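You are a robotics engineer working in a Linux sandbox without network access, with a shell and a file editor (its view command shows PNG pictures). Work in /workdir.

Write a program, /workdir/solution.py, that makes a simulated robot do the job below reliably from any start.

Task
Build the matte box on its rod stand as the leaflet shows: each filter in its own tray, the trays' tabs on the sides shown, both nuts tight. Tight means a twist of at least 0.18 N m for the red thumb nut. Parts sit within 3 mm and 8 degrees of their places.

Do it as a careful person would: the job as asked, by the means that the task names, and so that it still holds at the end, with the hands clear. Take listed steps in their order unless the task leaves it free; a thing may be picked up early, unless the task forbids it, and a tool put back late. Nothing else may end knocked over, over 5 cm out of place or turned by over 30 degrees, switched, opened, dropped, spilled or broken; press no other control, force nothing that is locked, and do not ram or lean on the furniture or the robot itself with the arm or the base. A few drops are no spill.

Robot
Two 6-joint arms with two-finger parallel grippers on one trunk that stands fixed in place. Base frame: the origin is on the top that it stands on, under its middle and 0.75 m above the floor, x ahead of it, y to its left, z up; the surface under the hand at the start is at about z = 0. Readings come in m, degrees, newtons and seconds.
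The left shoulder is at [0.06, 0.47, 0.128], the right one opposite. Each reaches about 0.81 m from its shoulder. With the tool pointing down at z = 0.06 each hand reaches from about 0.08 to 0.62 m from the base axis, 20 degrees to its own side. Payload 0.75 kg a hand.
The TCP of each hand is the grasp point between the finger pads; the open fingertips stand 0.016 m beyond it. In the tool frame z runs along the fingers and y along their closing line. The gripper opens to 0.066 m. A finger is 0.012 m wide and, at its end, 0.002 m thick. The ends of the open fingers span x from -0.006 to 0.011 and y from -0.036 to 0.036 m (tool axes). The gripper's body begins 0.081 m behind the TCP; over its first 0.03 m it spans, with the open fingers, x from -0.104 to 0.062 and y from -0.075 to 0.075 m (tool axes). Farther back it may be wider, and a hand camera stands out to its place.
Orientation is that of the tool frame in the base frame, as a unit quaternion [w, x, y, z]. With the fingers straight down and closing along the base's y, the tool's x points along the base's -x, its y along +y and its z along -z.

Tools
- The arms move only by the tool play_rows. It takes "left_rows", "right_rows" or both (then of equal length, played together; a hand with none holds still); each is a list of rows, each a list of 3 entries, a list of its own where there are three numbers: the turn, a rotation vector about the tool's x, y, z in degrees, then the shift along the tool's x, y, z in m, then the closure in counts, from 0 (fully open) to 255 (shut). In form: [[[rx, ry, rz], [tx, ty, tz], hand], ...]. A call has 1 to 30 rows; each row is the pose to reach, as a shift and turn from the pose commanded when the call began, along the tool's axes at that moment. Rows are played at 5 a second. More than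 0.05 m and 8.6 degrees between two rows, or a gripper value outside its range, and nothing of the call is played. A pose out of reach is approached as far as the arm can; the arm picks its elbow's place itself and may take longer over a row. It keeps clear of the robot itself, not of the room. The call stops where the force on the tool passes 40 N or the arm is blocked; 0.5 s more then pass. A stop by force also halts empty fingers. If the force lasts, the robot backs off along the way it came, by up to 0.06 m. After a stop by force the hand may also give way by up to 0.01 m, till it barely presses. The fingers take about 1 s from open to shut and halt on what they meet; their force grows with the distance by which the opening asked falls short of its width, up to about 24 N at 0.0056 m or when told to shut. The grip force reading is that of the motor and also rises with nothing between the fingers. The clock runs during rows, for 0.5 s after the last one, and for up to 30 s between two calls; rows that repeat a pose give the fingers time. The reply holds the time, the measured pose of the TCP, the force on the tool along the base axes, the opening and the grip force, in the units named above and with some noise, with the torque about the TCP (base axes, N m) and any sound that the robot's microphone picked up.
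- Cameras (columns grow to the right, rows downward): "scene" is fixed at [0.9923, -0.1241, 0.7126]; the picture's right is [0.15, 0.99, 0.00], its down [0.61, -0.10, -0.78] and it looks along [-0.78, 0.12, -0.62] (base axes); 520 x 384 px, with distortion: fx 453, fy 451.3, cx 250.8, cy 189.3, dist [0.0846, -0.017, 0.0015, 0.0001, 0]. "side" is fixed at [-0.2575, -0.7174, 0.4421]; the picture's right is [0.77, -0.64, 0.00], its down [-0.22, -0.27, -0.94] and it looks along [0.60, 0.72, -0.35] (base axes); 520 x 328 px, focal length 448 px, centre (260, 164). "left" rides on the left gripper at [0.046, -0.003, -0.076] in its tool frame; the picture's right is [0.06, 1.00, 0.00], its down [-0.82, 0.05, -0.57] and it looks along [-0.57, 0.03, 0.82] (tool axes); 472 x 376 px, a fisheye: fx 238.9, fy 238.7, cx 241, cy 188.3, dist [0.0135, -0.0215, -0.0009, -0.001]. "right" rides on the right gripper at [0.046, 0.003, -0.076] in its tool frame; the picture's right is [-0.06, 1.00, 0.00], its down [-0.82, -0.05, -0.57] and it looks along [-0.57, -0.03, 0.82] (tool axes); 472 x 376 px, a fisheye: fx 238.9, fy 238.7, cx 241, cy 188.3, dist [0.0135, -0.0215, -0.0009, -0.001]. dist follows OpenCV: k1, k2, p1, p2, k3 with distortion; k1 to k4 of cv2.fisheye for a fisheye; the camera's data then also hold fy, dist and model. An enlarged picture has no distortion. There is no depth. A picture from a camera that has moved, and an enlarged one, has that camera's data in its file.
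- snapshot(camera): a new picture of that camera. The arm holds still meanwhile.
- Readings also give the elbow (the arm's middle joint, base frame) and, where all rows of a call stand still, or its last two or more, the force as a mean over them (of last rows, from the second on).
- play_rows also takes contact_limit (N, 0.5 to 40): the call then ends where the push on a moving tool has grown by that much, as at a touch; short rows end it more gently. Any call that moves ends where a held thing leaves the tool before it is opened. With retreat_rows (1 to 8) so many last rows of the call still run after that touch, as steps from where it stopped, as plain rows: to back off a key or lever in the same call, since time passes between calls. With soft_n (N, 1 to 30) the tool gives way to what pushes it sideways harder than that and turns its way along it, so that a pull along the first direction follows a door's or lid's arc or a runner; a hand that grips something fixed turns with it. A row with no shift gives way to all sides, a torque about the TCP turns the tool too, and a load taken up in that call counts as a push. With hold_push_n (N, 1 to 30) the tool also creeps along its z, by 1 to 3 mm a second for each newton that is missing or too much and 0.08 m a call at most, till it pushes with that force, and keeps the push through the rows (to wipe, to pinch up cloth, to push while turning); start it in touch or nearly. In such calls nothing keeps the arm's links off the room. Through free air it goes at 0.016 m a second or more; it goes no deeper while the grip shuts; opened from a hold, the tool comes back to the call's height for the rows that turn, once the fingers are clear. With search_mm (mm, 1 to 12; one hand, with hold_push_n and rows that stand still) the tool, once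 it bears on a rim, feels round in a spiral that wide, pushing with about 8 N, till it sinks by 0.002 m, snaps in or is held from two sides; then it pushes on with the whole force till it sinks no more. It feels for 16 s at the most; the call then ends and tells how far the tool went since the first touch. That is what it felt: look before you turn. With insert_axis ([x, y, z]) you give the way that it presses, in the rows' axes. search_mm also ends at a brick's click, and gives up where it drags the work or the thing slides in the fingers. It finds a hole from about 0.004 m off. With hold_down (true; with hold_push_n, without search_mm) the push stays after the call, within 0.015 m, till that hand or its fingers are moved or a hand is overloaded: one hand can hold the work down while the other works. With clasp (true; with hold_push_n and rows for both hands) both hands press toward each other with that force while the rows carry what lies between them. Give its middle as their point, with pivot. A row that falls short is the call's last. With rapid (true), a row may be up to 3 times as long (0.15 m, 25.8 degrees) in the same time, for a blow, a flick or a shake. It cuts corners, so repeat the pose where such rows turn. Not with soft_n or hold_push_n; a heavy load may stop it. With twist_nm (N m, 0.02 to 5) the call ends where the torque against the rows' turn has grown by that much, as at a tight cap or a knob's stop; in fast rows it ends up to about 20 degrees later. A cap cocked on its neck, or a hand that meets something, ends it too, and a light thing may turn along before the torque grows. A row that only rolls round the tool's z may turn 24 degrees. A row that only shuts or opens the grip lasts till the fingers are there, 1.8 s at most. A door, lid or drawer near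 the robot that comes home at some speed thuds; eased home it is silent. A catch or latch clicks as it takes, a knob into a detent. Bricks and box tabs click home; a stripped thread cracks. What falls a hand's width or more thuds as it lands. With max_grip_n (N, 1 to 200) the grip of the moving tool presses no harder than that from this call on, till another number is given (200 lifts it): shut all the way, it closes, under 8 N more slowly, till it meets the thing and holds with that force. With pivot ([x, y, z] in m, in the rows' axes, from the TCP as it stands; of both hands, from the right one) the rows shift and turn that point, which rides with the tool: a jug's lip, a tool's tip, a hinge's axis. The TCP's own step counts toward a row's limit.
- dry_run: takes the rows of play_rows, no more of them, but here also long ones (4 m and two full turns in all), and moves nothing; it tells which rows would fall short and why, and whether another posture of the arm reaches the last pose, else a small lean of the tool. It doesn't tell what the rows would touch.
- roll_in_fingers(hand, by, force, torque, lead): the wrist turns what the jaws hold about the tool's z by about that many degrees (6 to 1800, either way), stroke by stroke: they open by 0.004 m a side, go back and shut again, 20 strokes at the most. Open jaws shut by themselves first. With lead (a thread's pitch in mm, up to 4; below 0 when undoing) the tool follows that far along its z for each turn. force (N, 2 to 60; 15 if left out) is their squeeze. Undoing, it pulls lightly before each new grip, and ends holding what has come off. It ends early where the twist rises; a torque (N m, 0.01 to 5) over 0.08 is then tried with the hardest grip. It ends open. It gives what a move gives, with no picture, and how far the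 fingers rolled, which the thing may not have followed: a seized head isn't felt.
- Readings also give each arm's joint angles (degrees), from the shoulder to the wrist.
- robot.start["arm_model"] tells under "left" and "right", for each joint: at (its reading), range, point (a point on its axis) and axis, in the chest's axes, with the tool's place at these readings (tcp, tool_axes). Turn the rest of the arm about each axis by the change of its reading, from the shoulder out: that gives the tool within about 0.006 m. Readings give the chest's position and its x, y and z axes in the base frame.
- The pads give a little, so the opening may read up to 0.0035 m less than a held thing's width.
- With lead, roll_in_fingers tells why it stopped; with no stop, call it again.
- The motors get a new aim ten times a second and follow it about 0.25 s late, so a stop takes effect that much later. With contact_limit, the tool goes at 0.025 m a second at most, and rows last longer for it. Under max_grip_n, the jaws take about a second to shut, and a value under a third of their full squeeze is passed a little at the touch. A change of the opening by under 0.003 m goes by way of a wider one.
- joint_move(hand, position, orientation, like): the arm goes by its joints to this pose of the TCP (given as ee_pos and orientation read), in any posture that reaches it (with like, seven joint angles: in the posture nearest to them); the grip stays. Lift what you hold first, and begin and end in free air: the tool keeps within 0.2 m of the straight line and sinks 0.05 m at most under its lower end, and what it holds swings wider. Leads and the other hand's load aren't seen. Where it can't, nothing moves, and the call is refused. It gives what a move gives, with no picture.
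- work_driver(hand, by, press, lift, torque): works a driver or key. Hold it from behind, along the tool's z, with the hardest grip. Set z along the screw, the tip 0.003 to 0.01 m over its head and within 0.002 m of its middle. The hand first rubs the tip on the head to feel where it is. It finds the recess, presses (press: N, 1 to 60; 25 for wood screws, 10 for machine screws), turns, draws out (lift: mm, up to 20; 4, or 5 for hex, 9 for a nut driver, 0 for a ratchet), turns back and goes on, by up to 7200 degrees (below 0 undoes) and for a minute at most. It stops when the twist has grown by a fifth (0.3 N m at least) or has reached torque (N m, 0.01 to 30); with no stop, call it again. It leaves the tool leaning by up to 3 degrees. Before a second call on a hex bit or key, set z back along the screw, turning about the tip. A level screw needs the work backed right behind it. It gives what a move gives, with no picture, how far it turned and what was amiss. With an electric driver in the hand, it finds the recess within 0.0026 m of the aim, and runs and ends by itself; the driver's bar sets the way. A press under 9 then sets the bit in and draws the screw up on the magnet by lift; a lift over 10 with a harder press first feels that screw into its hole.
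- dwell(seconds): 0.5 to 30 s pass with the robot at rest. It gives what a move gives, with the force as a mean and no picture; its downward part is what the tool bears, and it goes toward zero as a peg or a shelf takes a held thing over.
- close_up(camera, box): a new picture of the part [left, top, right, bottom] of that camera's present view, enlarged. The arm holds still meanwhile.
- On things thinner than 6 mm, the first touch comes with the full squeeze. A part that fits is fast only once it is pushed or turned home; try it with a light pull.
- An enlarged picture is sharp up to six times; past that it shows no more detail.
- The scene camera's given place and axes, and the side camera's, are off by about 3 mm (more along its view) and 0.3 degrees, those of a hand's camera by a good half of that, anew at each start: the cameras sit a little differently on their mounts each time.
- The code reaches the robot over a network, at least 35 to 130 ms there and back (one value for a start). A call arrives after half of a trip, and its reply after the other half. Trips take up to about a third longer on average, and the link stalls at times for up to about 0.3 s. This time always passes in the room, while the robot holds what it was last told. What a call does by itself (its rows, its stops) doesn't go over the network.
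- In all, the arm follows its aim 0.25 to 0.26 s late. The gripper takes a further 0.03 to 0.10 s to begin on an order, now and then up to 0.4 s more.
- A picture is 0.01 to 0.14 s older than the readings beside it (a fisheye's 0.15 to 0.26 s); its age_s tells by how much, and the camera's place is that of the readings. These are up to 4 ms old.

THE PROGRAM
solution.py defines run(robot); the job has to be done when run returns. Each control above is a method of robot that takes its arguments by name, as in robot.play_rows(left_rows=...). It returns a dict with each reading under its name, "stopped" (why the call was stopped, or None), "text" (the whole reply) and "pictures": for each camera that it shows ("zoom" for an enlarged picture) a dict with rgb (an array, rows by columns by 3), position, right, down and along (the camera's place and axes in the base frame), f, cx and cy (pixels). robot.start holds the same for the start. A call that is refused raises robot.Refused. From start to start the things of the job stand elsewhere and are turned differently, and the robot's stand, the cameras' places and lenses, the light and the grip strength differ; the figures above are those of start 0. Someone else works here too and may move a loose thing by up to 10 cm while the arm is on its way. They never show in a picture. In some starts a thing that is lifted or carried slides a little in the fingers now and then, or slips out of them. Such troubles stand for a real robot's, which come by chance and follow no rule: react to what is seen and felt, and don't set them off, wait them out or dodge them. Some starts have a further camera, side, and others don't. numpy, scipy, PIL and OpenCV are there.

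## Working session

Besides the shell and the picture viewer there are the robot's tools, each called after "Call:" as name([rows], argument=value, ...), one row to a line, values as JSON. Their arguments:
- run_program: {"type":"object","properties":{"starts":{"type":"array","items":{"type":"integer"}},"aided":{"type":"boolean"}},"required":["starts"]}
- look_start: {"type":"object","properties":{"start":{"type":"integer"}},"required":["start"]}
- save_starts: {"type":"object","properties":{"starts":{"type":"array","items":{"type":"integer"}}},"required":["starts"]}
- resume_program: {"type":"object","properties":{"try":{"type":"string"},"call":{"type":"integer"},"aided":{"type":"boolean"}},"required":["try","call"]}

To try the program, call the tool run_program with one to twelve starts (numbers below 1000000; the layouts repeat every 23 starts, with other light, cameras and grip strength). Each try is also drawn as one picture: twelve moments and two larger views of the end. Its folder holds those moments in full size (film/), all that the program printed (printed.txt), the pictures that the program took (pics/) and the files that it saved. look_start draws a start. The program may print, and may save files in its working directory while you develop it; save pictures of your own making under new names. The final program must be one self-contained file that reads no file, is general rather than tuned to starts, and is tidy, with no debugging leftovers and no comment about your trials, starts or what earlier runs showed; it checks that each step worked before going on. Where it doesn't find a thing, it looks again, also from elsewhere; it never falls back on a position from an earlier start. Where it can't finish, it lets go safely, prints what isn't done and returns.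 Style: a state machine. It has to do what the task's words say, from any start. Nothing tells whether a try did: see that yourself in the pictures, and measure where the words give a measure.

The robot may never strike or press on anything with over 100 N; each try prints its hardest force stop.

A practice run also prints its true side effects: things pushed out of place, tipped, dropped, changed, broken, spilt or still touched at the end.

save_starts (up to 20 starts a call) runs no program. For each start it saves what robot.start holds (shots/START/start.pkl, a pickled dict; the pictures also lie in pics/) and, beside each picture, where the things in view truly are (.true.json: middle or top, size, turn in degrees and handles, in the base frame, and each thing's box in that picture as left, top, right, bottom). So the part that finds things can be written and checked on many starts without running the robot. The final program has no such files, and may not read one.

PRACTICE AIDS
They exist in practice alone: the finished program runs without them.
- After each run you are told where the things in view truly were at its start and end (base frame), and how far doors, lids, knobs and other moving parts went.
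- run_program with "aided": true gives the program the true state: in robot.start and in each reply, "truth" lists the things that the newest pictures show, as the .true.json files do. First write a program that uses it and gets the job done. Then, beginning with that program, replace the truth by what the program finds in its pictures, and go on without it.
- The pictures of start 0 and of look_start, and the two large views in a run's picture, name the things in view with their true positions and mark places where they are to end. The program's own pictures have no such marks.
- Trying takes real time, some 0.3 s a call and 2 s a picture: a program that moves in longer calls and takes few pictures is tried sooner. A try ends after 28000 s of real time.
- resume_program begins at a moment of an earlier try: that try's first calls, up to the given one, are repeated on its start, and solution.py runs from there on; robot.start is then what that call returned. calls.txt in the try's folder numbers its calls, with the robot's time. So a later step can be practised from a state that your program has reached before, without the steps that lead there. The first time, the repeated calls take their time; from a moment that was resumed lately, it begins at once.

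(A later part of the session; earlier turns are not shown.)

```bash
cd /workdir && cat src/j_builder.py
```

```text
# ---------------------------------------------------------------- the state machine

class State(Enum):
    CALIBRATE = auto()
    SURVEY = auto()
    PLAN = auto()
    TAKE = auto()
    REST = auto()
    PASS = auto()
    FIT = auto()
    CHECK = auto()
    PUSH_HOME = auto()
    SCREW = auto()
    PUT_ASIDE = auto()
    RECOVER = auto()
    FINISH = auto()
    END = auto()


class Builder(Hands):
    """Each state is a method of the same name that gives the next state."""

    PATIENCE = 8

    def __init__(self, robot):
        super().__init__(robot)
        self.todo, self.leg, self.eyes, self.inspected = seats_of(self), None, [], set()
        self.state, self.setbacks, self.trouble = State.CALIBRATE, 0, None

    def run(self):
        while self.state is not State.END:
            note("state", self)
            try:
                self.state = getattr(self, "on_" + self.state.name.lower())()
            except (Setback, self.robot.Refused) as trouble:
                note("SETBACK", self.state.name, trouble)
                self.setbacks, self.trouble = self.setbacks + 1, trouble
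                self.state = State.RECOVER if self.setbacks <= self.PATIENCE else State.FINISH

    @property
    def seat(self):
        return self.todo[0]

    def take_bearings(self, arm):
        """Looks at the stand and the racks from several sides; tells whether the arm's errors were found."""
        side, sure = np.sign(arm.kin.shoulder[1]), 0
        for azimuth, dip in ((60, 60), (25, 70), (85, 45), (45, 40), (110, 65)):
            wishes = [(-side * azimuth, dip + more, distance, 0) for more in (0, 10) for distance in (0.3, 0.34, 0.38)]
            if self.visit(arm, self.view_posture(arm, np.array([-0.125, 0.08, 0.04]), wishes)):
                sure += self.orient(arm).sure
            if sure == 2:
                return True
        return False

    def on_calibrate(self):
        for arm in self.arms:
            self.fit_mount(arm)
        for base in self.find_board():
            self.rebase(base)
            if all(self.take_bearings(arm) for arm in self.arms):
                return State.SURVEY
        raise Setback("the kit's board wasn't found")

    def on_survey(self):
        for thing in self.everything:
            if thing.link is None and thing.last_seen is not None:
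                x, y = thing.last_seen[:2]
                self.inspected.discard(thing)
                self.find([thing], (x - 0.17, x + 0.17, y - 0.17, y + 0.17))
        missing = [thing for thing in self.everything if thing.link is None]
        require(not missing or self.find(missing, BENCH), "not all parts were found")
        return State.PLAN

    def inspect(self, nut):
        if nut not in self.inspected:
            arm = self.look_at(nut, (50, 65, 80), (0.17, 0.22, 0.28))
            if arm is None or not self.posture_of_nut(arm, nut):
                nut.lose()
                raise Setback(f"the {nut.name} isn't where it was")
            self.inspected.add(nut)

    def on_plan(self):
        if not self.todo:
            return State.FINISH
        seat, studs = self.seat, [seat for seat in self.todo if seat.thing.shape is NUT]
        if seat in studs and seat.engaged:
            return State.SCREW
        for stud in studs:
            self.inspect(stud.thing)
        if seat in studs and len(studs) == 2:
            self.pair_off(*studs)
        self.leg = self.plan(seat)
        if seat.thing is self.housing and self.leg.kind == "fit" and not seat.engaged:
            self.leg = self.out_of_the_way(seat, studs) or self.leg
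        require(self.leg.grip is not None, f"no grip suits the {seat.thing.name}")
        note("leg", self.leg)
        return State.TAKE

    def on_take(self):
        leg = self.leg
        thing, expected = leg.thing, leg.thing.T
        if not self.approach(leg.arm, thing, leg.grip):
            thing.lose()
            raise Setback(f"the {thing.name} isn't where it was")
        distance, angle = gap(expected @ leg.grip.T, thing.T @ leg.grip.T)
        if distance > 0.008 or angle > 6:
            return State.PLAN
        self.close_on(leg.arm, thing, leg.grip)
        self.lift(leg.arm, leg.rise)
        return State[leg.kind.upper()]

    def on_rest(self):
        self.set_down(self.leg.thing, self.leg.goal)
        self.inspected.discard(self.leg.thing)
        return State.PLAN

    def on_pass(self):
        thing, then = self.leg.thing, self.leg.then
        self.hand_over(thing, self.leg.goal, then.arm, then.grip)
        self.leg = then
        return State.FIT

    def on_fit(self):
        self.seat.turn_to(self.leg.goal)
        self.eyes = self.fit_in(self.seat)
        return State.CHECK

    def on_check(self):
        seat, thing = self.seat, self.seat.thing
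        released = inv(seat.host.T) @ seat.above(seat.height)
        thing.put(seat.above(seat.loose), seat.host)
        spots = None if thing.shape is NUT else seat.mates + seat.entry * UP
        if not self.measure(self.eyes, thing, GUIDED, spots, seat.host, [released]):
            thing.lose()
            raise Setback(f"the {thing.name} isn't in its place")
        note("check", thing, seat.offset(seat.loose).ravel() / MM)
        require(seat.engaged, f"the {thing.name} isn't in its guides")
        if thing.shape is NUT:
            return State.SCREW
        return self.tick_off() if seat.height < 2 * MM else State.PUSH_HOME

    def on_push_home(self):
        self.setbacks += 1
        require(self.setbacks % 3, f"the {self.seat.thing.name} doesn't go down into its place")
        self.push_home(self.seat, self.leg.arm, self.leg.grip)
        return State.CHECK

    def on_screw(self):
        nut, swing = self.seat.thing, self.best_swing(self.seat)
        note("swing", swing.arm.name, swing.grip.leaning, swing.first, swing.last)
        require(swing.span >= 25, f"there is no room to turn the {nut.name}")
        self.grip(swing.arm, swing.grip.opening)
        self.go(swing.arm, swing.arm.posture_for(swing.tool(swing.middle) @ shift(0, 0, -BACK_OFF), exact=False))
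        self.gauge(swing)
        try:
            self.enclose(swing)
            self.run_down(swing)
            tight = self.tighten(swing)
        except Setback:
            self.withdraw(swing.arm, swing.grip.opening)
            raise
        self.gauge(swing)
        require(swing.height < 3 * MM, f"the {nut.name} isn't down")
        if not tight:
            print(f"The {nut.name} is as tight as the fingers get it, but the wrist didn't feel {TWIST} N m.")
        return self.tick_off()

    def tick_off(self):
        seat = self.todo.pop(0)
        seat.thing.put(shift(0, 0, -seat.offset()[:, 2].mean()) @ seat.thing.T, seat.host)
        seat.thing.firm, self.setbacks = True, 0
        return State.PLAN

    def on_recover(self):
        if not any(arm.fixes for arm in self.arms):
            return State.CALIBRATE
        for arm in self.arms:
            self.check_hold(arm)
        if not any(self.held(arm) for arm in self.arms):
            return State.SURVEY
        return State.PUT_ASIDE if self.setbacks % 3 == 0 and self.leg.thing not in self.racks else State[self.leg.kind.upper()]

    def on_put_aside(self):
        self.put_aside(self.leg.thing)
        return State.PLAN

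    def on_finish(self):
        for arm in self.arms:
            for way_out in (self.put_aside, self.let_down):
                with suppress(Setback, self.robot.Refused):
                    if self.held(arm) is not None:
                        way_out(self.held(arm))
            with suppress(self.robot.Refused):
                self.park(arm)
        if self.todo:
            print(f"Stopped: {self.trouble}. Not done: " + ", ".join(seat.thing.name for seat in self.todo) + ".")
        else:
            print("The matte box is built.")
        return State.END


def run(robot):
    Builder(robot).run()
```

```bash
cd /workdir && cat src/g_world.py src/gg_find.py
```

```text
# ---------------------------------------------------------------- the world: things, free ways and looks

DOWN = np.diag([-1.0, 1.0, -1.0])
UNKNOWN = Shape([box(-340, 160, -450, 450, -400, 140)])


class Thing:
    """A shape that lies on the board, sits in a part or rides on a hand. A firm one is known well enough to steer by."""

    def __init__(self, name, shape, T=None, firm=False):
        self.name, self.shape, self.firm = name, shape, firm
        self.link, self.parent, self.grip = None if T is None else Link(T), None, None
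        self.last_seen, self.misses = None, []

    @property
    def holder(self):
        return self.parent if isinstance(self.parent, Arm) else None

    @property
    def strayed(self):
        return self.last_seen is not None

    @property
    def chain(self):
        return (self.parent.chain if self.parent else []) + [self.link]

    @property
    def T(self):
        return self.parent.T @ self.link.T if self.parent else self.link.T

    @property
    def middle(self):
        return apply(self.T, self.shape.middle)

    def put(self, T, parent=None):
        self.link, self.parent = Link(inv(parent.T) @ T if parent else T), parent

    def lose(self):
        self.last_seen, self.link, self.parent, self.firm = self.middle, None, None, False


def on_board(x, y, degrees=-90):
    return shift(x * MM, y * MM, 0) @ turn("z", degrees)


def ground(points, rim=0.0):
    """The height of the board or the table under these points."""
    return np.where((np.abs(points[..., :2]) < BOARD.high[:2] + rim).all(-1), 0.0, TABLE)


class Obstacles:
    def __init__(self, solids):
        self.shapes = [shape for shape, _ in solids]
        self.backs = [inv(T) for _, T in solids]
        self.middles = np.array([apply(T, shape.middle) for shape, T in solids])
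        self.radii = np.array([shape.radius for shape in self.shapes])

    def clearance(self, solids, enough=0.03, floor=TABLE):
        for shape, T in solids:
            enough = min(enough, apply(T, shape.points)[:, 2].min() - floor)
            middle = apply(T, shape.middle)
            for k in np.flatnonzero(np.linalg.norm(self.middles - middle, axis=1) - self.radii < shape.radius + enough):
                other, inside = self.shapes[k], apply(self.backs[k], middle)
                if np.linalg.norm(inside - np.clip(inside, other.low, other.high)) < shape.radius + enough:
                    enough = clearance(shape, other, self.backs[k] @ T, enough)
        return enough


class World(Driver):
    """Knows where things are, keeps the arms clear of them, and looks at them."""

    def __init__(self, robot):
        super().__init__(robot)
        self.board = Thing("board", BOARD, np.eye(4), True)
        self.stand = Thing("rod stand", STAND, on_board(-110, -5), True)
        self.leaflet = Thing("leaflet", LEAFLET, np.eye(4), True)
        self.blue = Thing("blue tray", TRAY, on_board(-160, 150), True)
        self.yellow = Thing("yellow tray", TRAY, on_board(-160, 208, 90), True)
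        self.orange = Thing("orange filter", FILTER, on_board(-160, 262), True)
        self.grey = Thing("grey filter", FILTER, on_board(-160, 312), True)
        self.housing, self.hood, self.flag = Thing("housing", HOUSING), Thing("hood", HOOD), Thing("flag", FLAG)
        self.nuts = [Thing("first nut", NUT), Thing("second nut", NUT)]
        self.racks = {thing: Thing("rack", TRAY_RACK if thing.shape is TRAY else FILTER_RACK, thing.T, True)
                      for thing in (self.blue, self.yellow, self.orange, self.grey)}
        self.everything = [self.board, self.stand, self.leaflet, self.blue, self.yellow, self.orange, self.grey,
                           self.housing, self.hood, self.flag, *self.nuts, *self.racks.values(),
                           Thing("flag holder", FLAG_HOLDER, on_board(10, -235.2), True),
                           Thing("flag rest", FLAG_REST, on_board(10, -295.4), True)]

    @property
    def things(self):
        return [thing for thing in self.everything if thing.link is not None]

    @property
    def trunk(self):
        return [(ARM_BASE, arm.base @ shift(*arm.kin.shoulder)) for arm in self.arms] + [(POLE, self.left.base)]

    def other(self, arm):
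        return self.right if arm is self.left else self.left

    def held(self, arm):
        return next((thing for thing in self.everything if thing.holder is arm), None)

    # ---- free ways

    def obstacles(self, arm, without=(), alone=False, more=()):
        other = self.other(arm)
        solids = [(t.shape, t.T) for t in self.things if t.holder is not arm and t not in without and not (alone and t.holder)]
        solids += [(POLE_GUARD if shape is POLE else ARM_BASE_GUARD, T) for shape, T in self.trunk]
        if any(thing.link is None and thing.last_seen is None for thing in (self.housing, self.hood)):
            solids.append((UNKNOWN, np.eye(4)))
        return Obstacles(solids + list(more) + ([] if alone else other.parts(other.now, other.width)))

    def moving(self, arm, q, width=None, load=True):
        """What moves with the hand, but for the upper arm."""
        solids = arm.parts(q, arm.width if width is None else width)[:4]
        return solids + [(t.shape, solids[2][1] @ t.link.T) for t in self.things if load and t.holder is arm]

    def between(self, arm, a, b, step=(0.012, 5)):
        distance, angle = gap(arm.model(a), arm.model(b))
        n = 1 + int(max(distance / step[0], angle / step[1], np.abs(b - a).max() / DEG / step[1]))
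        return [a + (b - a) * k / n for k in range(1, n + 1)]

    def route(self, arm, goal, margin=0.025, widening=0.25):
        """The corners of a free way from the present posture to another, or None. Its margin is less near its ends."""
        obstacles, ends = self.obstacles(arm), [arm.now, goal]
        places = np.array([arm.model(q)[:3, 3] for q in ends])
        room = np.array([obstacles.clearance(self.moving(arm, q)) for q in ends]) - 3 * MM

        def free(q):
            need = min(margin, (room + widening * np.linalg.norm(places - arm.model(q)[:3, 3], axis=1)).min())
            return arm.kin.ease(q) > -3 and obstacles.clearance(self.moving(arm, q), need + MM) >= need

        nodes, known, random = list(ends), {}, np.random.default_rng(1)
        for attempt in range(6):
            while True:
                costs = np.linalg.norm((np.array(nodes)[:, None] - np.array(nodes)) * (1, 1, 1, 0.5, 0.5, 0.2), axis=2) + 0.05
                for (i, j), is_free in known.items():
                    costs[i, j] = costs[j, i] = costs[i, j] if is_free else 0
                before = dijkstra(costs, indices=0, return_predecessors=True)[1]
                if before[1] < 0:
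                    break
                way = [1]
                while way[0]:
                    way.insert(0, before[way[0]])
                for i, j in zip(way, way[1:]):
                    if (i, j) not in known:
                        known[i, j] = known[j, i] = all(free(q) for q in random.permutation(self.between(arm, nodes[i], nodes[j])))
                    if not known[i, j]:
                        break
                else:
                    return [nodes[k] for k in way[1:]]
            poses = [shift(0, 0, 0.04 * (attempt + 1)) @ arm.model(q) for q in ends]
            poses += [arm.model(q) @ shift(0, 0, -0.04 * (attempt + 1)) for q in ends]
            for _ in range(10):
                T = arm.model(ends[0] + (ends[1] - ends[0]) * random.choice([0, 0, 1, 1, random.random()]))
                inward = unit((apply(arm.base, arm.kin.shoulder) - T[:3, 3]) * (1, 1, 0))
                way = UP * random.uniform(0.03, 0.2) + inward * random.uniform(0, 0.1) + random.normal(0, 0.02 * attempt, 3)
                poses.append(shift(*way) @ T)
            nodes += [q for q in (arm.posture_for(T, exact=False) for T in poses) if q is not None and free(q)]
        return self.route(arm, goal, 0.015, 0.03) if widening > 0.1 else None

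    def travel(self, arm, goal, pace=1.0):
        """Goes to a posture by a free way; tells whether it got there."""
        corners = self.route(arm, goal)
        if corners is None:
            return False
        if arm.drift > 8:
            self.anchor(arm)
        arm.bias = np.zeros(6)
        path = [q for a, b in zip([arm.now] + corners, corners) for q in self.between(arm, a, b, (0.035 * pace, 7 * pace))]
        done = self.follow(arm, path)
        return bool(done and gap(arm.T, arm.pose_at(goal))[0] < 0.02)

    def slide(self, arm, T, step=0.01, **options):
        """Moves the tool along a straight line."""
        here = arm.T
        distance, angle = gap(here, T)
        n = 1 + int(max(distance / step, angle / 4))
        path = [arm.posture_for(blend(here, T, k / n)) for k in range(1, n + 1)]
        return all(q is not None for q in path) and self.follow(arm, path, exact=True, **options)

    def park(self, arm):
        """Folds the arm back over its own base."""
        side = np.sign(arm.kin.shoulder[1])
        postures = [np.array([side * waist, -35, 100, 0, 100, 0]) * DEG for waist in (10, 45, 80)]
        if min(np.abs(q - arm.now).max() for q in postures) < 5 * DEG:
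            return True
        obstacles = self.obstacles(arm)
        return any(obstacles.clearance(self.moving(arm, q)) > 0.02 and self.travel(arm, q) for q in postures)

    def visit(self, arm, goal):
        """Travels; the other arm makes way if need be."""
        other = self.other(arm)
        if goal is None:
            return False
        crowded = Obstacles(other.parts(other.now, other.width)).clearance(self.moving(arm, goal)[2:4], 0.03) < 0.025
        if self.held(other) is None and (crowded or self.route(arm, goal) is None):
            self.park(other)
        return self.travel(arm, goal)

    # ---- looks

    def view_posture(self, arm, point, wishes, seen=None, but=None, avoid=()):
        """The first posture from which the camera sees a point. A wish is (heading, dip, distance, roll)."""
        other = self.other(arm)
        busy = self.held(other) is not None
        obstacles = self.obstacles(arm, alone=not busy, more=avoid)
        solids = [(t.shape, t.T) for t in self.things if t not in (self.board, but)] + other.parts(other.now, other.width) * busy
        best = (0.3, None)
        for azimuth, dip, distance, roll in wishes:
            sight = turn("z", azimuth) @ turn("y", dip)
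            R = (sight @ turn("x", roll) @ turn("y", -70))[:3, :3] @ DOWN
            eye = point - distance * sight[:3, 0]
            q = arm.posture_for(pose(R, eye - R @ arm.mount.T[:3, 3]), exact=False)
            if arm.kin.ease(q) < 4:
                continue
            shown = np.ones(1 if seen is None else len(seen), bool)
            for shape, T in solids if seen is not None else ():
                shown &= ~shape.blocks(apply(inv(T), seen), apply(inv(T), eye))
            if shown.mean() > best[0] and obstacles.clearance(self.moving(arm, q, OPEN)) >= 0.025:
                best = (shown.mean(), q)
                if shown.mean() > 0.8:
                    break
        return best[1]

    def bodies(self, fitted):
        bodies = [Body(t.shape, t.chain, t.firm or t in fitted) for t in self.things]
        for arm in self.arms:
            bodies += [Body(shape, [arm.tool, Link(inv(arm.model(arm.q)) @ T)], False) for shape, T in arm.parts(arm.q, arm.width)]
        bodies += [Body(shape, [Link(T)], False) for shape, T in self.trunk]
        return bodies

    def picture(self, arm, data, fitted=()):
        arm.read(arm.now, camera_pose(data) @ inv(arm.given_mount), 1.0)
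        picture = Picture(data, [arm.tool, arm.mount], self.bodies(fitted))
        picture.arm, picture.tool = arm, arm.tool
        return picture

    def snapshot(self, arm, fitted=()):
        return self.picture(arm, self.call("snapshot", camera=arm.name)["pictures"][arm.name], fitted)

    def close_up(self, arm, points, fitted=()):
        """An enlarged picture of the region of these points, or None if they lie outside the view."""
        view = Picture(arm.lens, [Link(arm.tool.T), arm.mount])
        uv = view.pixels(points)
        uv = uv[view.inside(uv, 0)]
        if not len(uv):
            return None
        half = np.clip(np.ptp(uv, axis=0).max() / 2 + 6, 38, view.size.min() / 2 - 2)
        u, v = np.clip((uv.min(0) + uv.max(0)) / 2, half + 1, view.size - half - 1)
        reply = self.call("close_up", camera=arm.name, box=[int(u - half), int(v - half), int(u + half), int(v + half)])
        return self.picture(arm, reply["pictures"]["zoom"], fitted)

    def learn(self, fit):
        """Keeps what a fit tells of the hands' true poses."""
        for arm in self.arms:
            if arm.tool in fit.columns:
                spread = fit.spread(arm.tool)
                arm.last_fix = (arm.q, arm.tool.T, spread)
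                if spread[:3].max() < 2.5 and spread[3:].max() < 0.5:
                    k, axes = fit.columns[arm.tool], np.kron(np.eye(2), arm.tool.T[:3, :3])
                    covariance = axes @ fit.covariance[k:k + 6, k:k + 6] @ axes.T + np.diag(np.r_[[1.2] * 3, [0.25] * 3] * UNITS) ** 2
                    apart = [fix for fix in arm.fixes if np.abs(fix[0] - arm.q).max() > 4 * DEG]
                    arm.fixes = apart[-30:] + [(arm.q, arm.tool.T, np.linalg.inv(covariance))]
        calibrate(self.arms)

    def orient(self, arm):
        """Takes a picture and finds the hand's true pose from the firm things in it."""
        picture, tool, rough = self.snapshot(arm), arm.tool, arm.spread[1] > 0.9
        fit = None if rough else Fit([picture], (4, 2.5, 1.5, 1), 7)
        if rough or fit.merit() < 0.55:
            starts = [tool.T] * (not rough)
            for degrees, tolerance in ((8, 6), (3, 3)) if rough else ((2, 3),):
                tool.T = tool.expected
                aim_camera(picture, tool, degrees, np.arange(-(degrees // 3), degrees // 3 + 1) * 3, tolerance)
                starts.append(tool.T)
            fit = best_fit([picture], tool, starts, (6, 4, 2.5, 1.5, 1), 7, shakes=(12, 6) if rough else ())
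        picture.sure = fit.merit() > (0.55 if rough else 0.42)
        note("orient", picture, fit)
        if picture.sure:
            self.learn(fit)
        else:
            tool.T = tool.expected
        return picture

    def fit_mount(self, arm):
        """Finds how the camera sits on the hand from the fingers in its picture."""
        arm.mount.trust(((1.4, 1.4, 2.5), 0.2))
        picture = Picture(arm.lens, [arm.mount], [Body(FINGERS[s], [Link(shift(0, s * arm.width / 2, 0))]) for s in SIDES])
        marks, maps = marks_of([picture], 3), picture.orientation_maps(4)
        points = np.vstack([apply(inv(arm.mount.T) @ m.body.T, m.points[m.outline]) for m in marks])
        bins = direction_bins(np.vstack([m.project()[1][m.outline] for m in marks]))
        shifts = np.array(list(product(range(-5, 6), range(-5, 6), (-4, 0, 4)))) * MM
< truncated lines 295-359 >
..."Where the rays through these pixels meet a level plane."""
    rays, eye = picture.rays(uv), picture.T[:3, 3]
    return eye + rays * ((eye[2] - height) / np.maximum(-rays[:, 2:], 0.05))


def mask_known(picture):
    """Marks the pixels that are free of known things and of the far room, those that are clear of any known edge as
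    well, and those that are odd in colour for the board or the table."""
    def whole(mask):
        return np.kron(mask.reshape(uv.shape[:2]), np.ones((3, 3), np.uint8))[:height, :width]

    width, height = picture.size
    uv = np.stack(np.meshgrid(np.arange(1, width + 1, 3), np.arange(1, height + 1, 3)), -1)
    points = on_level(picture, uv, MM)
    free = picture.inside(uv.reshape(-1, 2), 1) & (np.linalg.norm(points - picture.T[:3, 3], axis=1) < 0.75)
    free[free] = ~picture.hidden(points[free])
    levels = np.array([ground(on_level(picture, uv, level), rim) for level, rim in product((0, TABLE), (-0.003, 0.001))])
    grounds = [cv2.erode(whole(free & (levels == level).all(0)), np.ones((7, 7), np.uint8), borderValue=0) > 0 for level in (0, TABLE)]
    picture.free, picture.clear, picture.odd = whole(free) > 0, grounds[0] | grounds[1], np.zeros((height, width), bool)
    for part in grounds:
        colours = np.log(picture.image[part] + 10)
        tint = colours - np.median(colours, 0) if part.any() else colours
        picture.odd[part] = (tint.mean(1) < -0.4) | (np.ptp(tint, axis=1) > 0.16)
    picture.maps.clear()


def strange_edges(picture):
    """Points just over the board at which the picture shows an edge that nothing known explains."""
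    v, u = np.nonzero((cv2.Canny(picture.image.astype(np.uint8), 45, 90) > 0) & picture.clear)
    return on_level(picture, np.c_[np.r_[0, u], np.r_[0, v]], 0.035)


def red_pixels(picture):
    r, g, b = picture.image.transpose(2, 0, 1)
    return (r - g > 0.27 * r + 8) & (g - b < 0.4 * (r - g))


def silhouette(picture, shape, T):
    mask = np.zeros(picture.rgb.shape[:2], np.uint8)
    for piece in shape.pieces:
        cv2.fillConvexPoly(mask, cv2.convexHull(np.round(picture.pixels(apply(T, piece.points))).astype(np.int32)), 1)
    return mask > 0


def oddness(pictures, shape, T):
    """From 0 to 1: whether the pictures show enough of something that isn't the ground where this shape would be."""
    odd, clear = np.zeros(2)
    for p in pictures:
        drawn = silhouette(p, shape, T) * (np.linalg.norm(p.T[:3, 3] - apply(T, shape.middle)) / p.focal[0]) ** 2
        odd, clear = odd + drawn[p.odd].sum(), clear + drawn[p.clear].sum()
    return min(1.0, odd / max(0.5 * clear, 0.001))


class Finder(World):
    def cells(self, x0, x1, y0, y1, step=0.03):
        """Places just over the ground at which a loose thing could lie."""
        cells = np.array(list(product(np.arange(x0, x1, step), np.arange(y0, y1, step), [0.015])))
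        solids = [(t.shape, t.T) for t in self.things if t is not self.board] + self.trunk
        return cells[np.min([shape.distance(apply(inv(T), cells)) for shape, T in solids], 0) > 5 * MM]

    def outlooks(self, arm, cells, reach):
        """Postures high over the table, each with the cells that the camera sees from there."""
        obstacles, shoulder = self.obstacles(arm, alone=True), apply(arm.base, arm.kin.shoulder)
        things = [Body(t.shape, [Link(t.T)]) for t in self.things if t is not self.board and t.holder is None]
        for azimuth, out, leaning in product(range(-100, 101, 20), (0.14, 0.24, 0.34, 0.44, 0.52), (0, 25)):
            T = shift(*shoulder[:2], 0.235) @ turn("z", azimuth) @ shift(out) @ turn("y", -leaning) @ pose(DOWN)
            q = arm.posture_for(T, exact=False)
            if arm.kin.ease(q) > 4 and obstacles.clearance(self.moving(arm, q, OPEN, load=False)) >= 0.025:
                fingers = [Body(shape, [Link(P)]) for shape, P in arm.parts(q, OPEN)[:2]]
                view = Picture(arm.lens, [Link(T), arm.mount], things + fingers)
                seen = view.inside(view.pixels(cells), 25) & (np.linalg.norm(cells - view.T[:3, 3], axis=1) < reach)
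                seen[seen] = ~view.hidden(cells[seen])
                yield arm, q, seen

    def overview(self, arm):
        """A picture that keeps its place when the arm moves on."""
        picture = self.orient(arm)
        picture.chain = [Link(arm.tool.T, (1.5, 0.3) if picture.sure else arm.spread), arm.mount]
        note("scan", picture)
        return picture

    def scan(self, cells, pictures, reach, most):
        """Adds pictures from new places above until most of these cells have been seen."""
        need = np.ones(len(cells), bool)
        options = [option for arm in self.arms if not self.held(arm) for option in self.outlooks(arm, cells, reach)]
        for _ in range(most):
            options = [(arm, q, seen) for arm, q, seen in options if (need & seen).mean() > 0.02
                       and all(gap(arm.model(q) @ arm.mount.T, p.T)[0] > 0.07 for p in pictures)]
            if not options or need.mean() < 0.1:
                break
            gains = [(need & seen).sum() * (1 - 0.08 * np.abs(q - arm.now).max()) for arm, q, seen in options]
            arm, q, seen = options.pop(int(np.argmax(gains)))
            self.grip(arm, OPEN)
            if self.visit(arm, q):
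                pictures.append(self.overview(arm))
                need[seen] &= pictures[-1].hidden(cells[seen])

    def busy_tiles(self, pictures, region):
        """The middles of the tiles of a region that show strange edges, those with the most first."""
        x0, x1, y0, y1 = region
        tiles = np.array(list(product(np.arange(x0 + 0.045, x1, 0.09), np.arange(y0 + 0.045, y1, 0.09))))
        lengths = np.zeros(len(tiles))
        for picture in pictures:
            mask_known(picture)
            points = strange_edges(picture)
            pitch = np.linalg.norm(points - picture.T[:3, 3], axis=1) / picture.focal[0]
            nearness = np.exp(-(np.linalg.norm(tiles[:, None] - points[:, :2], axis=2) / 0.08) ** 4)
            lengths = np.maximum(lengths, nearness @ pitch)
        return [tiles[k] for k in np.argsort(-lengths) if lengths[k] > 0.09]

    def could_lie(self, shape, T):
        """Whether a shape in this pose sinks into nothing, and either lies on the ground or leans on something."""
        others = self.obstacles(self.left, [self.board], alone=True)
        points = apply(T, shape.samples)
        height, room = (points[:, 2] - ground(points, -0.005)).min(), others.clearance([(shape, T)], floor=-1)
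        steady = max(R[2, :3] @ T[2, :3] for R in resting(shape)) > np.cos(15 * DEG) and height < 0.012
        return height > -0.015 and room > -0.012 and (steady or room < 0.012)

    def recognise(self, shape, pictures, searches, fallen):
        """The pose at which a shape fits the pictures best, and how well. A search is a place and the turns to try there."""
        link, found = Link(np.eye(4)), []
        others = {p: [Body(b.shape, b.chain, False) for b in p.bodies] for p in pictures}

        def views(point):
            def shown(p):
                u, v = np.clip(p.pixels(around(point, 0.04)) + 0.5, 0, p.size - 1).astype(int).T
                return p.free[v, u].mean() / np.linalg.norm(p.T[:3, 3] - point)
            return [p for p in sorted(pictures, key=shown)[-3:] if shown(p) > 0.5]

        for (x, y), postures in searches:
            near = views(np.array([x, y, shape.middle[2]]))
            for p in near:
                p.bodies = [Body(shape, [link])]
            poses = [lying(shape, turn("z", a) @ R, x, y) for R in postures for a in range(0, 360, 12)]
            found += search(near, link, poses, 0.1, 0.005, 6)[:12 + 30 * fallen]
        best = (0.0, None)
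        for T in distinct(sorted(found, key=lambda item: -item[0]), shape, 0.02, 5 + 7 * fallen):
            middle = apply(T, shape.middle)
            near = views(middle)
            for p in near:
                p.bodies = others[p] + [Body(shape, [link])]
            link.T = T = lying(shape, pose(T[:3, :3]), *middle[:2])
            link.trust(((15, 15, 8 + 10 * fallen), 8 + 6 * fallen), pose(T[:3, :3].T, shape.middle))
            over_edge = np.ptp(ground(apply(T, shape.points), -0.01)) > 0
            tips = [turn(axis, a) for axis in "xy" for a in (-9, 9)] * bool(over_edge or fallen)
            starts = [T] + [lying(shape, tip @ pose(T[:3, :3]), *middle[:2]) for tip in tips] + [shift(0, 0, 0.02) @ T] * fallen
            fit = best_fit(near, link, starts, (7, 4, 2.5, 1.5), 6, enough=0.74 + 0.1 * fallen)
            merit = fit.merit(link) * min(1.0, fit.support(link)[1] / 50)
            if fallen:
                merit *= oddness(near, shape, link.T) * self.could_lie(shape, link.T)
            note("candidate", link.T, merit, fit.support(link))
            best = max(best, (merit, link.T), key=lambda item: item[0])
        for p in pictures:
            p.bodies = others[p]
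        return best

    def red_places(self, pictures):
        """Where something red of a nut's size lies; the surest first."""
        sightings = []
        for picture in pictures:
            _, _, stats, centres = cv2.connectedComponentsWithStats((picture.free & red_pixels(picture)).astype(np.uint8))
            for area, centre in zip(stats[1:, cv2.CC_STAT_AREA], centres[1:]):
                point = on_level(picture, centre, 8 * MM + ground(on_level(picture, centre, 8 * MM)))[0]
                distance = np.linalg.norm(point - picture.T[:3, 3])
                size = area * (distance / picture.focal[0]) ** 2 / (np.pi * 0.013 ** 2)
                if 0.2 < size < 2:
                    sightings.append((min(size, 1) / distance, point))
        places = []
        for _, point in sorted(sightings, key=lambda item: -item[0]):
            if all(np.linalg.norm(point - other) > 0.024 for other in places):
                places.append(point)
        return places

    def spot(self, thing, pictures, tiles):
        """How surely the pictures show a thing in one of these tiles, and its pose. One that has strayed is seen from near as well."""
        if thing.shape is NUT:
            places = [p for p in self.red_places(pictures) if all(
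                np.linalg.norm(p - nut.middle) > 0.024 for nut in self.nuts if nut.link is not None)]
            return (1.0, shift(*places[0][:2], ground(places[0]))) if places else (0.0, None)
        postures = [np.eye(4)] + FLAG_POSTURES * (thing.shape is FLAG) + resting(thing.shape) * thing.strayed
        searches = [(tile, postures + ASKEW * (thing.strayed and k < 3)) for k, tile in enumerate(tiles)]
        merit, T = self.recognise(thing.shape, pictures, searches, thing.strayed)
        if not thing.strayed or merit < 0.3:
            return merit, T
        for swings in ((0, 25, -25), (60, 45, 80, 100), (-60, -45, -80, -100)):
            thing.put(T)
            arm = self.look_at(thing, (45, 58, 33, 70), (0.2, 0.25, 0.3), swings)
            thing.link = None
            if arm is not None:
                pictures.append(self.overview(arm))
                mask_known(pictures[-1])
        return self.recognise(thing.shape, pictures, [(apply(T, thing.shape.middle)[:2], [pose(T[:3, :3])] + postures + ASKEW)], True)

    def find(self, things, region):
        """Looks over a region, and again from other places, till these things are found; tells whether all are."""
        pictures, cells = [], self.cells(*region)
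        for attempt in range(3):
            self.scan(cells, pictures, 0.38 if attempt else 0.47, 3 if attempt else 7)
            for thing in [thing for thing in things if thing.link is None]:
                merit, T = self.spot(thing, pictures, self.busy_tiles(pictures, region)[:10 + 4 * attempt])
                note("found", thing, merit, T)
                if merit > 0.6:
                    thing.put(settled(thing.shape, T, 0.004 if thing.strayed else np.inf))
                    for picture in pictures:
                        picture.bodies.append(Body(thing.shape, thing.chain, False))
            if all(thing.link is not None for thing in things):
                return True
            tiles, cells = self.busy_tiles(pictures, region)[:5], self.cells(*region)
            if tiles and not attempt and any(t.link is None and t.shape is not NUT for t in things):
                cells = cells[np.linalg.norm(cells[:, None, :2] - tiles, axis=2).min(1) < 0.08]
        return False

    def look_at(self, thing, dips, distances, swings=(0, 30, -30, 60, -60, 90, -90)):
        """Brings a free hand's camera to where it sees a thing; gives that arm, or None."""
        seen = apply(thing.T, thing.shape.middle + 0.4 * (around((0, 0, 0), 1) * (thing.shape.high - thing.shape.low)))
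        for arm in sorted(self.arms, key=lambda arm: np.linalg.norm(apply(arm.base, arm.kin.shoulder) - thing.middle)):
            out = thing.middle - apply(arm.base, arm.kin.shoulder)
            wishes = [(np.arctan2(out[1], out[0]) / DEG + swing, dip, distance, 0) for distance in distances for dip in dips for swing in swings]
            if self.held(arm) is None and self.visit(arm, self.view_posture(arm, thing.middle, wishes, seen, but=thing)):
                self.grip(arm, OPEN)
                return arm
        return None

    def posture_of_nut(self, arm, nut):
        """Finds in a close-up how a nut lies; tells whether it is there."""
        self.orient(arm)
        picture = self.close_up(arm, around(nut.middle, 0.032))
        if picture is None:
            return False
        count, labels, stats, centres = cv2.connectedComponentsWithStats(red_pixels(picture).astype(np.uint8))
        area = np.pi * (0.013 * picture.focal[0] / np.linalg.norm(nut.middle - picture.T[:3, 3])) ** 2
        blobs = [k for k in range(1, count) if stats[k, cv2.CC_STAT_AREA] > 0.25 * area]
        if not blobs:
            return False
        k = min(blobs, key=lambda k: np.linalg.norm(centres[k] - picture.pixels(nut.middle)))
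        blob = cv2.fillConvexPoly(np.zeros(labels.shape, np.uint8), cv2.convexHull(cv2.findNonZero((labels == k).astype(np.uint8))), 1) > 0
        link, found = Link(np.eye(4)), []
        picture.chain = [Link(picture.T)]
        picture.bodies = [Body(b.shape, b.chain, False) for b in picture.bodies if nut.link not in b.chain] + [Body(NUT, [link])]
        for R in NUT_POSTURES:
            link.T = nut.T
            for _ in range(2):
                link.T = lying(NUT, R, *on_level(picture, centres[k], apply(link.T, NUT.middle)[2])[0, :2])
            link.trust(((5, 5, 1.5), 10), pose(link.T[:3, :3].T, NUT.middle))
            fit = Fit([picture], (14, 8, 4, 2), 7)
            drawn = silhouette(picture, NUT, link.T)
            found.append((fit.merit(link, 2) + (drawn & blob).sum() / (drawn | blob).sum(), link.T))
        merit, T = max(found, key=lambda item: item[0])
        nut.put(settled(NUT, T))
        note("nut", nut, picture, link, found)
        return merit > 1.2
```

```bash
cd /workdir && cat src/a_geom.py src/c_models.py src/f_arm.py
```

```text
from contextlib import suppress
from enum import Enum, auto
from functools import cache, cached_property
from itertools import product

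import cv2
import numpy as np
from scipy.sparse.csgraph import dijkstra
from scipy.spatial import ConvexHull
from scipy.spatial.distance import cdist
from scipy.spatial.transform import Rotation

MM = 1e-3
DEG = np.pi / 180
UP = np.array([0.0, 0.0, 1.0])


# ---------------------------------------------------------------- poses (4 x 4 matrices)

def unit(v):
    v = np.asarray(v, float)
    return v / (np.linalg.norm(v, axis=-1, keepdims=True) + 1e-12)


def pose(rotation=None, position=(0, 0, 0)):
    T = np.eye(4)
    if rotation is not None:
        T[:3, :3] = rotation
    T[:3, 3] = position
    return T


def shift(x=0.0, y=0.0, z=0.0):
    return pose(None, (x, y, z))


def rotvec_matrix(v):
    return cv2.Rodrigues(np.asarray(v, float))[0]


def matrix_rotvec(R):
    return Rotation.from_matrix(R).as_rotvec()


def turn(axis, degrees):
    axis = np.eye(3)["xyz".index(axis)] if isinstance(axis, str) else unit(axis)
    return pose(rotvec_matrix(axis * degrees * DEG))


def swing_onto(a, b):
    """The least turn that takes one direction to another."""
    return pose(Rotation.align_vectors([b], [a])[0].as_matrix())


def pivoted(point, R):
    return shift(*point) @ R @ shift(*-np.asarray(point))


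def inv(T):
    return pose(T[:3, :3].T, -T[:3, :3].T @ T[:3, 3])


def apply(T, points):
    return np.asarray(points, float) @ T[:3, :3].T + T[:3, 3]


def from_twist(v):
    return pose(rotvec_matrix(v[3:]), v[:3])


def to_twist(T):
    return np.r_[T[:3, 3], matrix_rotvec(T[:3, :3])]


def adjoint(T):
    """Takes twists along the axes of this pose to those of its parent frame."""
    A = np.kron(np.eye(2), T[:3, :3])
    A[:3, 3:] = np.cross(T[:3, 3], T[:3, :3].T).T
    return A


def blend(A, B, s):
    return A @ from_twist(s * to_twist(inv(A) @ B))


def gap(A, B):
    """Distance (m) and angle (degrees) between two poses."""
    v = to_twist(inv(A) @ B)
    return np.linalg.norm(v[:3]), np.linalg.norm(v[3:]) / DEG


def heading(T):
    return np.arctan2(T[1, 0] - T[0, 1], T[0, 0] + T[1, 1]) / DEG


def lean(T):
    return np.arccos(np.clip(T[2, 2], -1, 1)) / DEG


def wrap(degrees):
    return (degrees + 180.0) % 360.0 - 180.0


def around(point, radius):
    return np.asarray(point) + radius * np.vstack([np.eye(3), -np.eye(3)])


def note(*words):
    pass
# ---------------------------------------------------------------- the kit and the robot, in mm
# A part's frame has its origin under its middle, z up, and x toward the front of the finished matte box.
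# The board's frame has its origin in the middle of its top, and x toward the leaflet.

SIDES = (-1, 1)


def rack(length, width, height, wall):
    return Shape([box(s * (width / 2 - wall), s * width / 2, -length / 2, length / 2, 0, height, bevel=0.5) for s in SIDES]
                 + [box(wall - width / 2, width / 2 - wall, s * (length / 2 - wall), s * length / 2, 0, height, bevel=0.5)
                    for s in SIDES])


def finger(s):
    def section(z, x0, x1, inner, outer):
        return [(x0, s * inner, z), (x1, s * inner, z), (x1, s * outer, z), (x0, s * outer, z)]

    tip, waist, root = section(16, -0.7, 9.2, -0.76, 0.3), section(-30, -16.2, 18.3, 3.25, 20.4), section(-60, -31, 22, 5, 27)
    return Shape([Piece(tip, waist), Piece(waist, root, drawn=False), rod(19, -50, 13, "y", s * 5, s * 27, 8, drawn=False),
                  box(-27, 22, s * 5, s * 27, -81, -60, drawn=False)])


BOARD = Shape([box(-260, 260, -340, 340, -11, -1, bevel=2), box(-255, 255, -335, 335, -1, -0.2)], crispness=0.2)
LEAFLET = Shape([prism([(64.3, 0), (66.5, 0), (199, 264), (197, 265)], "y", -210, 210),
                 prism([(68, 0), (257, 0), (190, 245)], "y", -140, 140, drawn=False)])
TRAY_RACK, FILTER_RACK, FLAG_HOLDER = rack(124, 21.4, 20, 5), rack(112, 15.4, 20, 5), rack(49.6, 21.4, 16, 8)
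FLAG_REST = Shape([box(-5, 5, -30, 30, 0, 39, bevel=0.8)])
STAND = Shape([box(-105, 105, -50, 50, 0, 10.7, bevel=2), box(-73, 31.7, -47.8, 47.8, 17.3, 40.1, bevel=2),
               box(-105, -85.6, -44.4, 44.4, 10.7, 39.4, bevel=2)]
              + [rod(-50, s * 28, 3, "z", 40.1, 60, 12) for s in SIDES]
              + [rod(s * 30, 28.6, 7.5, "x", -85.6, 55.3, 16) for s in SIDES])
HOUSING = Shape([box(-49, 8.6, -46, 46, 0, 6, bevel=0.2), box(8.6, 13.3, -62, 62, 0, 106, bore=(0, 59, 40), bevel=0.1),
                 box(13.3, 49, -62, 62, 0, 6, bevel=0.5)]
                + [box(13.3, 49, s * 57, s * 62, 6, 106, bevel=0.7) for s in SIDES]
                + [box(x, x + 2.5, s * 50, s * 57, 6, 106, bevel=0.7) for s in SIDES for x in (24.7, 38.6, 46.5)],
                ring(0, 59, 40, "x", 8.6, 48) + ring(0, 59, 40, "x", 13.3, 48)
                + ring(-32, -28, 3.7, "z", 6, 12) + ring(-32, 28, 3.7, "z", 6, 12))
TRAY = Shape([box(-5, 5, -56, 56, 0, 5.4, bevel=1), box(-5, 5, 51, 78, 102, 130, bevel=1.3)]
             + [box(-5, 5, s * 51, s * 56, 5.4, 106, bevel=1) for s in SIDES]
             + [box(u * 2.7, u * 5, s * 46.3, s * 51, 5.4, 106, bevel=0.5) for s in SIDES for u in SIDES])
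FILTER = Shape([box(-2, 2, -50, 50, 0, 100, bevel=0.4)])
HOOD = Shape([box(-32, -28.3, -56, 56, 0, 100, bevel=0.4),
              Piece([(-28.3, -46, 0), (-28.3, 46, 0), (-28.3, 46, 97.3), (-28.3, -46, 97.3)],
                    [(32, -78, 0), (32, 78, 0), (32, 78, 108), (32, -78, 108)]),
              box(-7.7, 11.4, -22, 22, 97, 122, bevel=1)],
             frame([(-0.45, -16.5, 122), (4.2, -16.5, 122), (4.2, 16.5, 122), (-0.45, 16.5, 122)])
             + frame([(-32, -43.5, 8), (-32, 43.5, 8), (-32, 43.5, 92), (-32, -43.5, 92)]))
FLAG_PLATE = [(-29, -22.5), (-3, -75), (45, -75), (45, 75), (-3, 75), (-29, 22.5)]
FLAG = Shape([box(-45, -29, -20, 20, 17, 40, bevel=1.3), box(-39, -35, -16, 16, 0, 17, bevel=0.5),
              Piece(*([(x, y, z + (x + 29) * 0.32) for x, y in FLAG_PLATE] for z in (22, 24.3)))])
NUT = Shape([cone((10.5, 0), (10.5, 4)), cone((12.3, 4), (13, 4.65)), cone((13, 4.65), (13, 13.35)), cone((13, 13.35), (12.3, 14))],
            ring(0, 0, 4, "z", 14, 16) + ring(0, 0, 4, "z", 0, 16))

FINGERS = {s: finger(s) for s in SIDES}
HAND = Shape([box(-32, 22, -77, 77, -108, -81), box(22, 63, -16, 16, -104, -79), box(-38, 20, -32, 32, -200, -105),
              box(-108, -38, -28, 28, -148, -103)])
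FOREARM = Shape([box(-30, 30, -38, 38, -20, 325)])
UPPER_ARM = Shape([box(-55, 45, -45, 45, -30, 335)])
ARM_BASE, ARM_BASE_GUARD = (Shape([rod(0, 0, 105 + more, "z", -128, more - 50, 12), rod(0, 0, 65 + more, "z", more - 50, more + 35, 12)])
                            for more in (0, 13))
POLE, POLE_GUARD = (Shape([rod(0, 0, 55 + more, "z", 0, 600, 12)]) for more in (0, 10))

# ---------------------------------------------------------------- the arms: where they truly are, and moving them

OPEN = 0.066
FRICTION = np.array([0.22, 0.56, 0.48, 0.25, 0.15, 0.17]) * DEG
JOINT_SPREAD = np.array([2.5, 1.0, 1.5, 4.0, 3.0, 3.0]) * DEG
UNITS = np.r_[[MM] * 3, [DEG] * 3]


def pose_error(A, B):
    """The shift and the turn, along the axes of their common frame, that take pose A to pose B."""
    return np.r_[B[:3, 3] - A[:3, 3], matrix_rotvec(B[:3, :3] @ A[:3, :3].T)]


def displaced(T, error):
    return pose(rotvec_matrix(error[3:]) @ T[:3, :3], T[:3, 3] + error[:3])


def closure(width):
    return int(round(255 * (1 - np.clip(width / OPEN, 0, 1))))


def read_pose(reply, name):
    w, x, y, z = reply[name + "_orientation"]
    return pose(Rotation.from_quat([x, y, z, w]).as_matrix(), reply[name + "_ee_pos"])


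class Arm:
    """One arm. Postures are joint angles as read; poses are true ones, in the board's frame."""

    def __init__(self, name, start):
        self.name = name
        self.kin = Kinematics(start["arm_model"][name], np.array(start["chest position"]))
        self.base, self.offsets = np.eye(4), np.zeros(6)
        self.doubt = np.diag(np.r_[[0.0] * 6, JOINT_SPREAD ** 2])
        self.fixes, self.last_fix = [], None
        self.aim, self.bias, self.count, self.drift = None, np.zeros(6), 0, np.inf
        self.goal, self.lead = None, np.zeros(6)
        self.lens = start["pictures"][name]
        self.q = None
        self.update(start)
        self.home = self.q
        self.given_mount = inv(self.kin.forward(self.q)) @ camera_pose(self.lens)
        self.mount = Link(self.given_mount)

    def update(self, reply):
        self.width, self.squeeze = reply[self.name + "_width"], reply[self.name + "_grip_force"]
        self.read(self.kin.from_reading(reply[self.name + "_joint angles"]), read_pose(reply, self.name), 0.04)

    def read(self, q, T, trust):
        """Takes the posture that agrees best with the angles and the pose as read."""
        scale = np.r_[[0.12] * 3, [0.07] * 3] * UNITS
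        J, error = self.kin.jacobian(q) / scale[:, None], pose_error(self.kin.forward(q), T) / scale
        self.now = q + np.linalg.solve(J.T @ J + np.eye(6) / (trust * DEG) ** 2, J.T @ error)
        if self.q is None or np.abs(pose_error(self.kin.forward(self.q), T) / scale).max() > 3.3:
            self.renew()

    def renew(self):
        """Begins a new estimate of the tool's pose from the readings."""
        self.q = self.now
        T, J = self.pose_at(self.q), self.sensitivity(self.q)
        kept = self.nearness(T) ** 2
        variance = np.diag(J @ self.doubt @ J.T) / UNITS ** 2 + np.r_[[2.0] * 3, [0.4] * 3] ** 2
        spread = np.sqrt((1 - kept) * variance + kept * (self.last_fix[2] ** 2 if kept else 0))
        self.spread = spread[:3].max() + 0.6, spread[3:].max() + 0.15
        self.tool = Link(T, self.spread)

    @property
    def T(self):
        return self.pose_at(self.now)

    @property
    def chain(self):
        return [self.tool]

    def model(self, q):
        return self.base @ self.kin.forward(q + self.offsets)

    def sensitivity(self, q):
        """How the tool's pose changes with the base's pose and with the joints' offsets."""
        J = np.hstack([np.eye(6), np.kron(np.eye(2), self.base[:3, :3]) @ self.kin.jacobian(q + self.offsets)])
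        J[:3, 3:6] = np.cross(np.eye(3), self.model(q)[:3, 3] - self.base[:3, 3]).T
        return J

    def nearness(self, T):
        """How much of what the last picture showed of the model's error holds at this pose."""
        if self.last_fix is None:
            return 0.0
        distance, angle = gap(self.last_fix[1], T)
        return np.exp(-0.5 * ((distance / 0.12) ** 2 + (angle / 30) ** 2))

    def local_error(self, T):
        if self.last_fix is None:
            return np.zeros(6)
        q, seen, _ = self.last_fix
        return self.nearness(T) * pose_error(self.model(q), seen)

    def pose_at(self, q):
        T = self.model(q)
        return displaced(T, self.local_error(T))

    def posture_for(self, T, exact=True):
        """The posture that brings the tool to a pose, or None."""
        q = self.kin.inverse(inv(self.base) @ (displaced(T, -self.local_error(T)) if exact else T))
        return None if q is None else wrap((q - self.offsets) / DEG) * DEG

    def parts(self, q, width):
        """The arm's solids and their poses in a posture."""
        elbow, wrist, axes, T = self.kin.frames(q + self.offsets)
        T = self.base @ T
        solids = [(FINGERS[s], T @ shift(0, s * width / 2, 0)) for s in SIDES] + [(HAND, T)]
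        for shape, a, b in ((FOREARM, elbow, wrist), (UPPER_ARM, self.kin.shoulder, elbow)):
            along = unit(b - a)
            solids.append((shape, self.base @ pose(np.c_[np.cross(axes[1], along), axes[1], along], a)))
        return solids

    def sag(self, q):
        """By how much the joints hang below their aims."""
        elbow, wrist, axes, T = self.kin.frames(q)
        out = np.cross(axes[1], UP)
        hand = T[:3, 3] - 0.1 * T[:3, 2]
        return np.array([0, SAG[0] * ((elbow - self.kin.shoulder) @ out) + SAG[1] * ((hand - self.kin.shoulder) @ out),
                         SAG[2] * ((hand - elbow) @ out), 0, 0, 0]) * DEG


SAG = (1.0, 2.0, 1.8)


def calibrate(arms):
    """Fits the robot's place on the board and the joints' offsets to all poses that pictures have shown."""
    for scale in (300, 60, 20, 20):
        base = arms[0].base
        H = np.diag(np.r_[np.array([300, 300, 1.5, 0.15, 0.15, 60]) * UNITS, JOINT_SPREAD, JOINT_SPREAD] ** -2.0)
        level = pose_error(base, shift(*base[:2, 3], TABLE) @ turn("z", heading(base)))
        g = H @ np.r_[level, -arms[0].offsets, -arms[1].offsets]
        for k, arm in enumerate(arms):
            columns = np.r_[0:6, 6 * k + 6:6 * k + 12]
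            J = np.hstack([np.zeros((3, 6)), arm.kin.jacobian(arm.home + arm.offsets)[:3]])
            error = (arm.kin.forward(arm.home) - arm.kin.forward(arm.home + arm.offsets))[:3, 3]
            terms = [(J, error, np.eye(3) / (7 * MM) ** 2)]
            terms += [(arm.sensitivity(q), pose_error(arm.model(q), T), weight) for q, T, weight in arm.fixes]
            for J, error, weight in terms:
                weight = weight / (1 + error @ weight @ error / scale)
                H[np.ix_(columns, columns)] += J.T @ weight @ J
                g[columns] += J.T @ weight @ error
        covariance = np.linalg.inv(H)
        step = covariance @ g
        for k, arm in enumerate(arms):
            columns = np.r_[0:6, 6 * k + 6:6 * k + 12]
            arm.base, arm.offsets = displaced(base, step[:6]), arm.offsets + step[columns[6:]]
            arm.doubt = covariance[np.ix_(columns, columns)]


TABLE = -11 * MM


class Driver:
    """Plays joint paths as rows, with the joints' sag and friction made up for."""

    def __init__(self, robot):
        self.robot = robot
        self.arms = self.left, self.right = Arm("left", robot.start), Arm("right", robot.start)
        self.reply = robot.start

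    def call(self, tool, **arguments):
        reply = getattr(self.robot, tool)(**arguments)
        if "left_width" in reply:
            self.reply = reply
            for arm in self.arms:
                arm.update(reply)
        return reply

    def anchor(self, arm):
        """Makes the commanded pose a known one. The hand has to be in free air."""
        arm.aim = np.clip(arm.now - arm.sag(arm.now), *arm.kin.limits.T)
        T = arm.kin.forward(arm.aim)
        x, y, z, w = Rotation.from_matrix(T[:3, :3]).as_quat()
        self.call("joint_move", hand=arm.name, position=T[:3, 3].tolist(), orientation=[w, x, y, z])
        arm.bias, arm.drift = np.zeros(6), 0

    def play(self, arm, aims, counts=None, **options):
        """Sends these aims; tells whether all were played."""
        counts = [arm.count] * len(aims) if counts is None else counts
        poses, closures, last = [], [], arm.aim
        for aim, count in zip(aims, counts):
            distance, angle = gap(arm.kin.forward(last), arm.kin.forward(aim))
            n = 1 + int(max(distance / 0.042, angle / 8.4))
            poses += [last + (aim - last) * k / n for k in range(1, n + 1)]
            closures += [int(count)] * n
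            last = aim
        for first in range(0, len(poses), 30):
            back = inv(arm.kin.forward(arm.aim))
            twists = [to_twist(back @ arm.kin.forward(q)) for q in poses[first:first + 30]]
            rows = [[(v[3:] / DEG).tolist(), v[:3].tolist(), c] for v, c in zip(twists, closures[first:first + 30])]
            reply = self.call("play_rows", **{arm.name + "_rows": rows}, **options)
            arm.aim, arm.count, arm.drift = poses[first + len(rows) - 1], rows[-1][2], arm.drift + 1
            if reply["stopped"] or "out of reach" in reply["text"]:
                arm.aim, arm.drift = arm.now - arm.sag(arm.now), np.inf
                return False
        return True

    def aims_along(self, arm, path, onward=False):
        """The aims for a list of postures. Onward, the joints go on from the last path as if it had not ended."""
        aims = []
        if not onward:
            arm.goal, arm.lead = arm.now, np.zeros(6)
        for q in path:
            moves = np.abs(q - arm.goal) > 0.08 * DEG
            arm.lead = np.where(moves, np.sign(q - arm.goal) * FRICTION, arm.lead)
            arm.goal = np.where(moves, q, arm.goal)
            aims.append(np.clip(q - arm.sag(q) + arm.bias + arm.lead, *arm.kin.limits.T))
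        return aims

    def follow(self, arm, path, exact=False, rest=True, onward=False, **options):
        """Moves along a list of postures. With rest, the joints are left without strain at its end."""
        aims = self.aims_along(arm, path, onward)
        aims += [aims[-1]] * 2 + [aims[-1] - arm.lead] * rest
        if exact:
            options["soft_n"] = 30
        return self.play(arm, aims, **options)

    def correct(self, arm, error):
        """Shifts all later aims by what makes up for this error of the tool's pose."""
        J = arm.sensitivity(arm.now)[:, 6:] / UNITS[:, None]
        arm.bias += np.linalg.solve(J.T @ J + np.eye(6) / (4 * DEG) ** 2, J.T @ (error / UNITS))
        arm.bias = np.clip(arm.bias, -1.5 * DEG, 1.5 * DEG)

    def grip(self, arm, width):
        if closure(width) != arm.count:
            if arm.aim is None:
                self.anchor(arm)
            self.play(arm, [arm.aim] * 3, [closure(width)] * 3)
```

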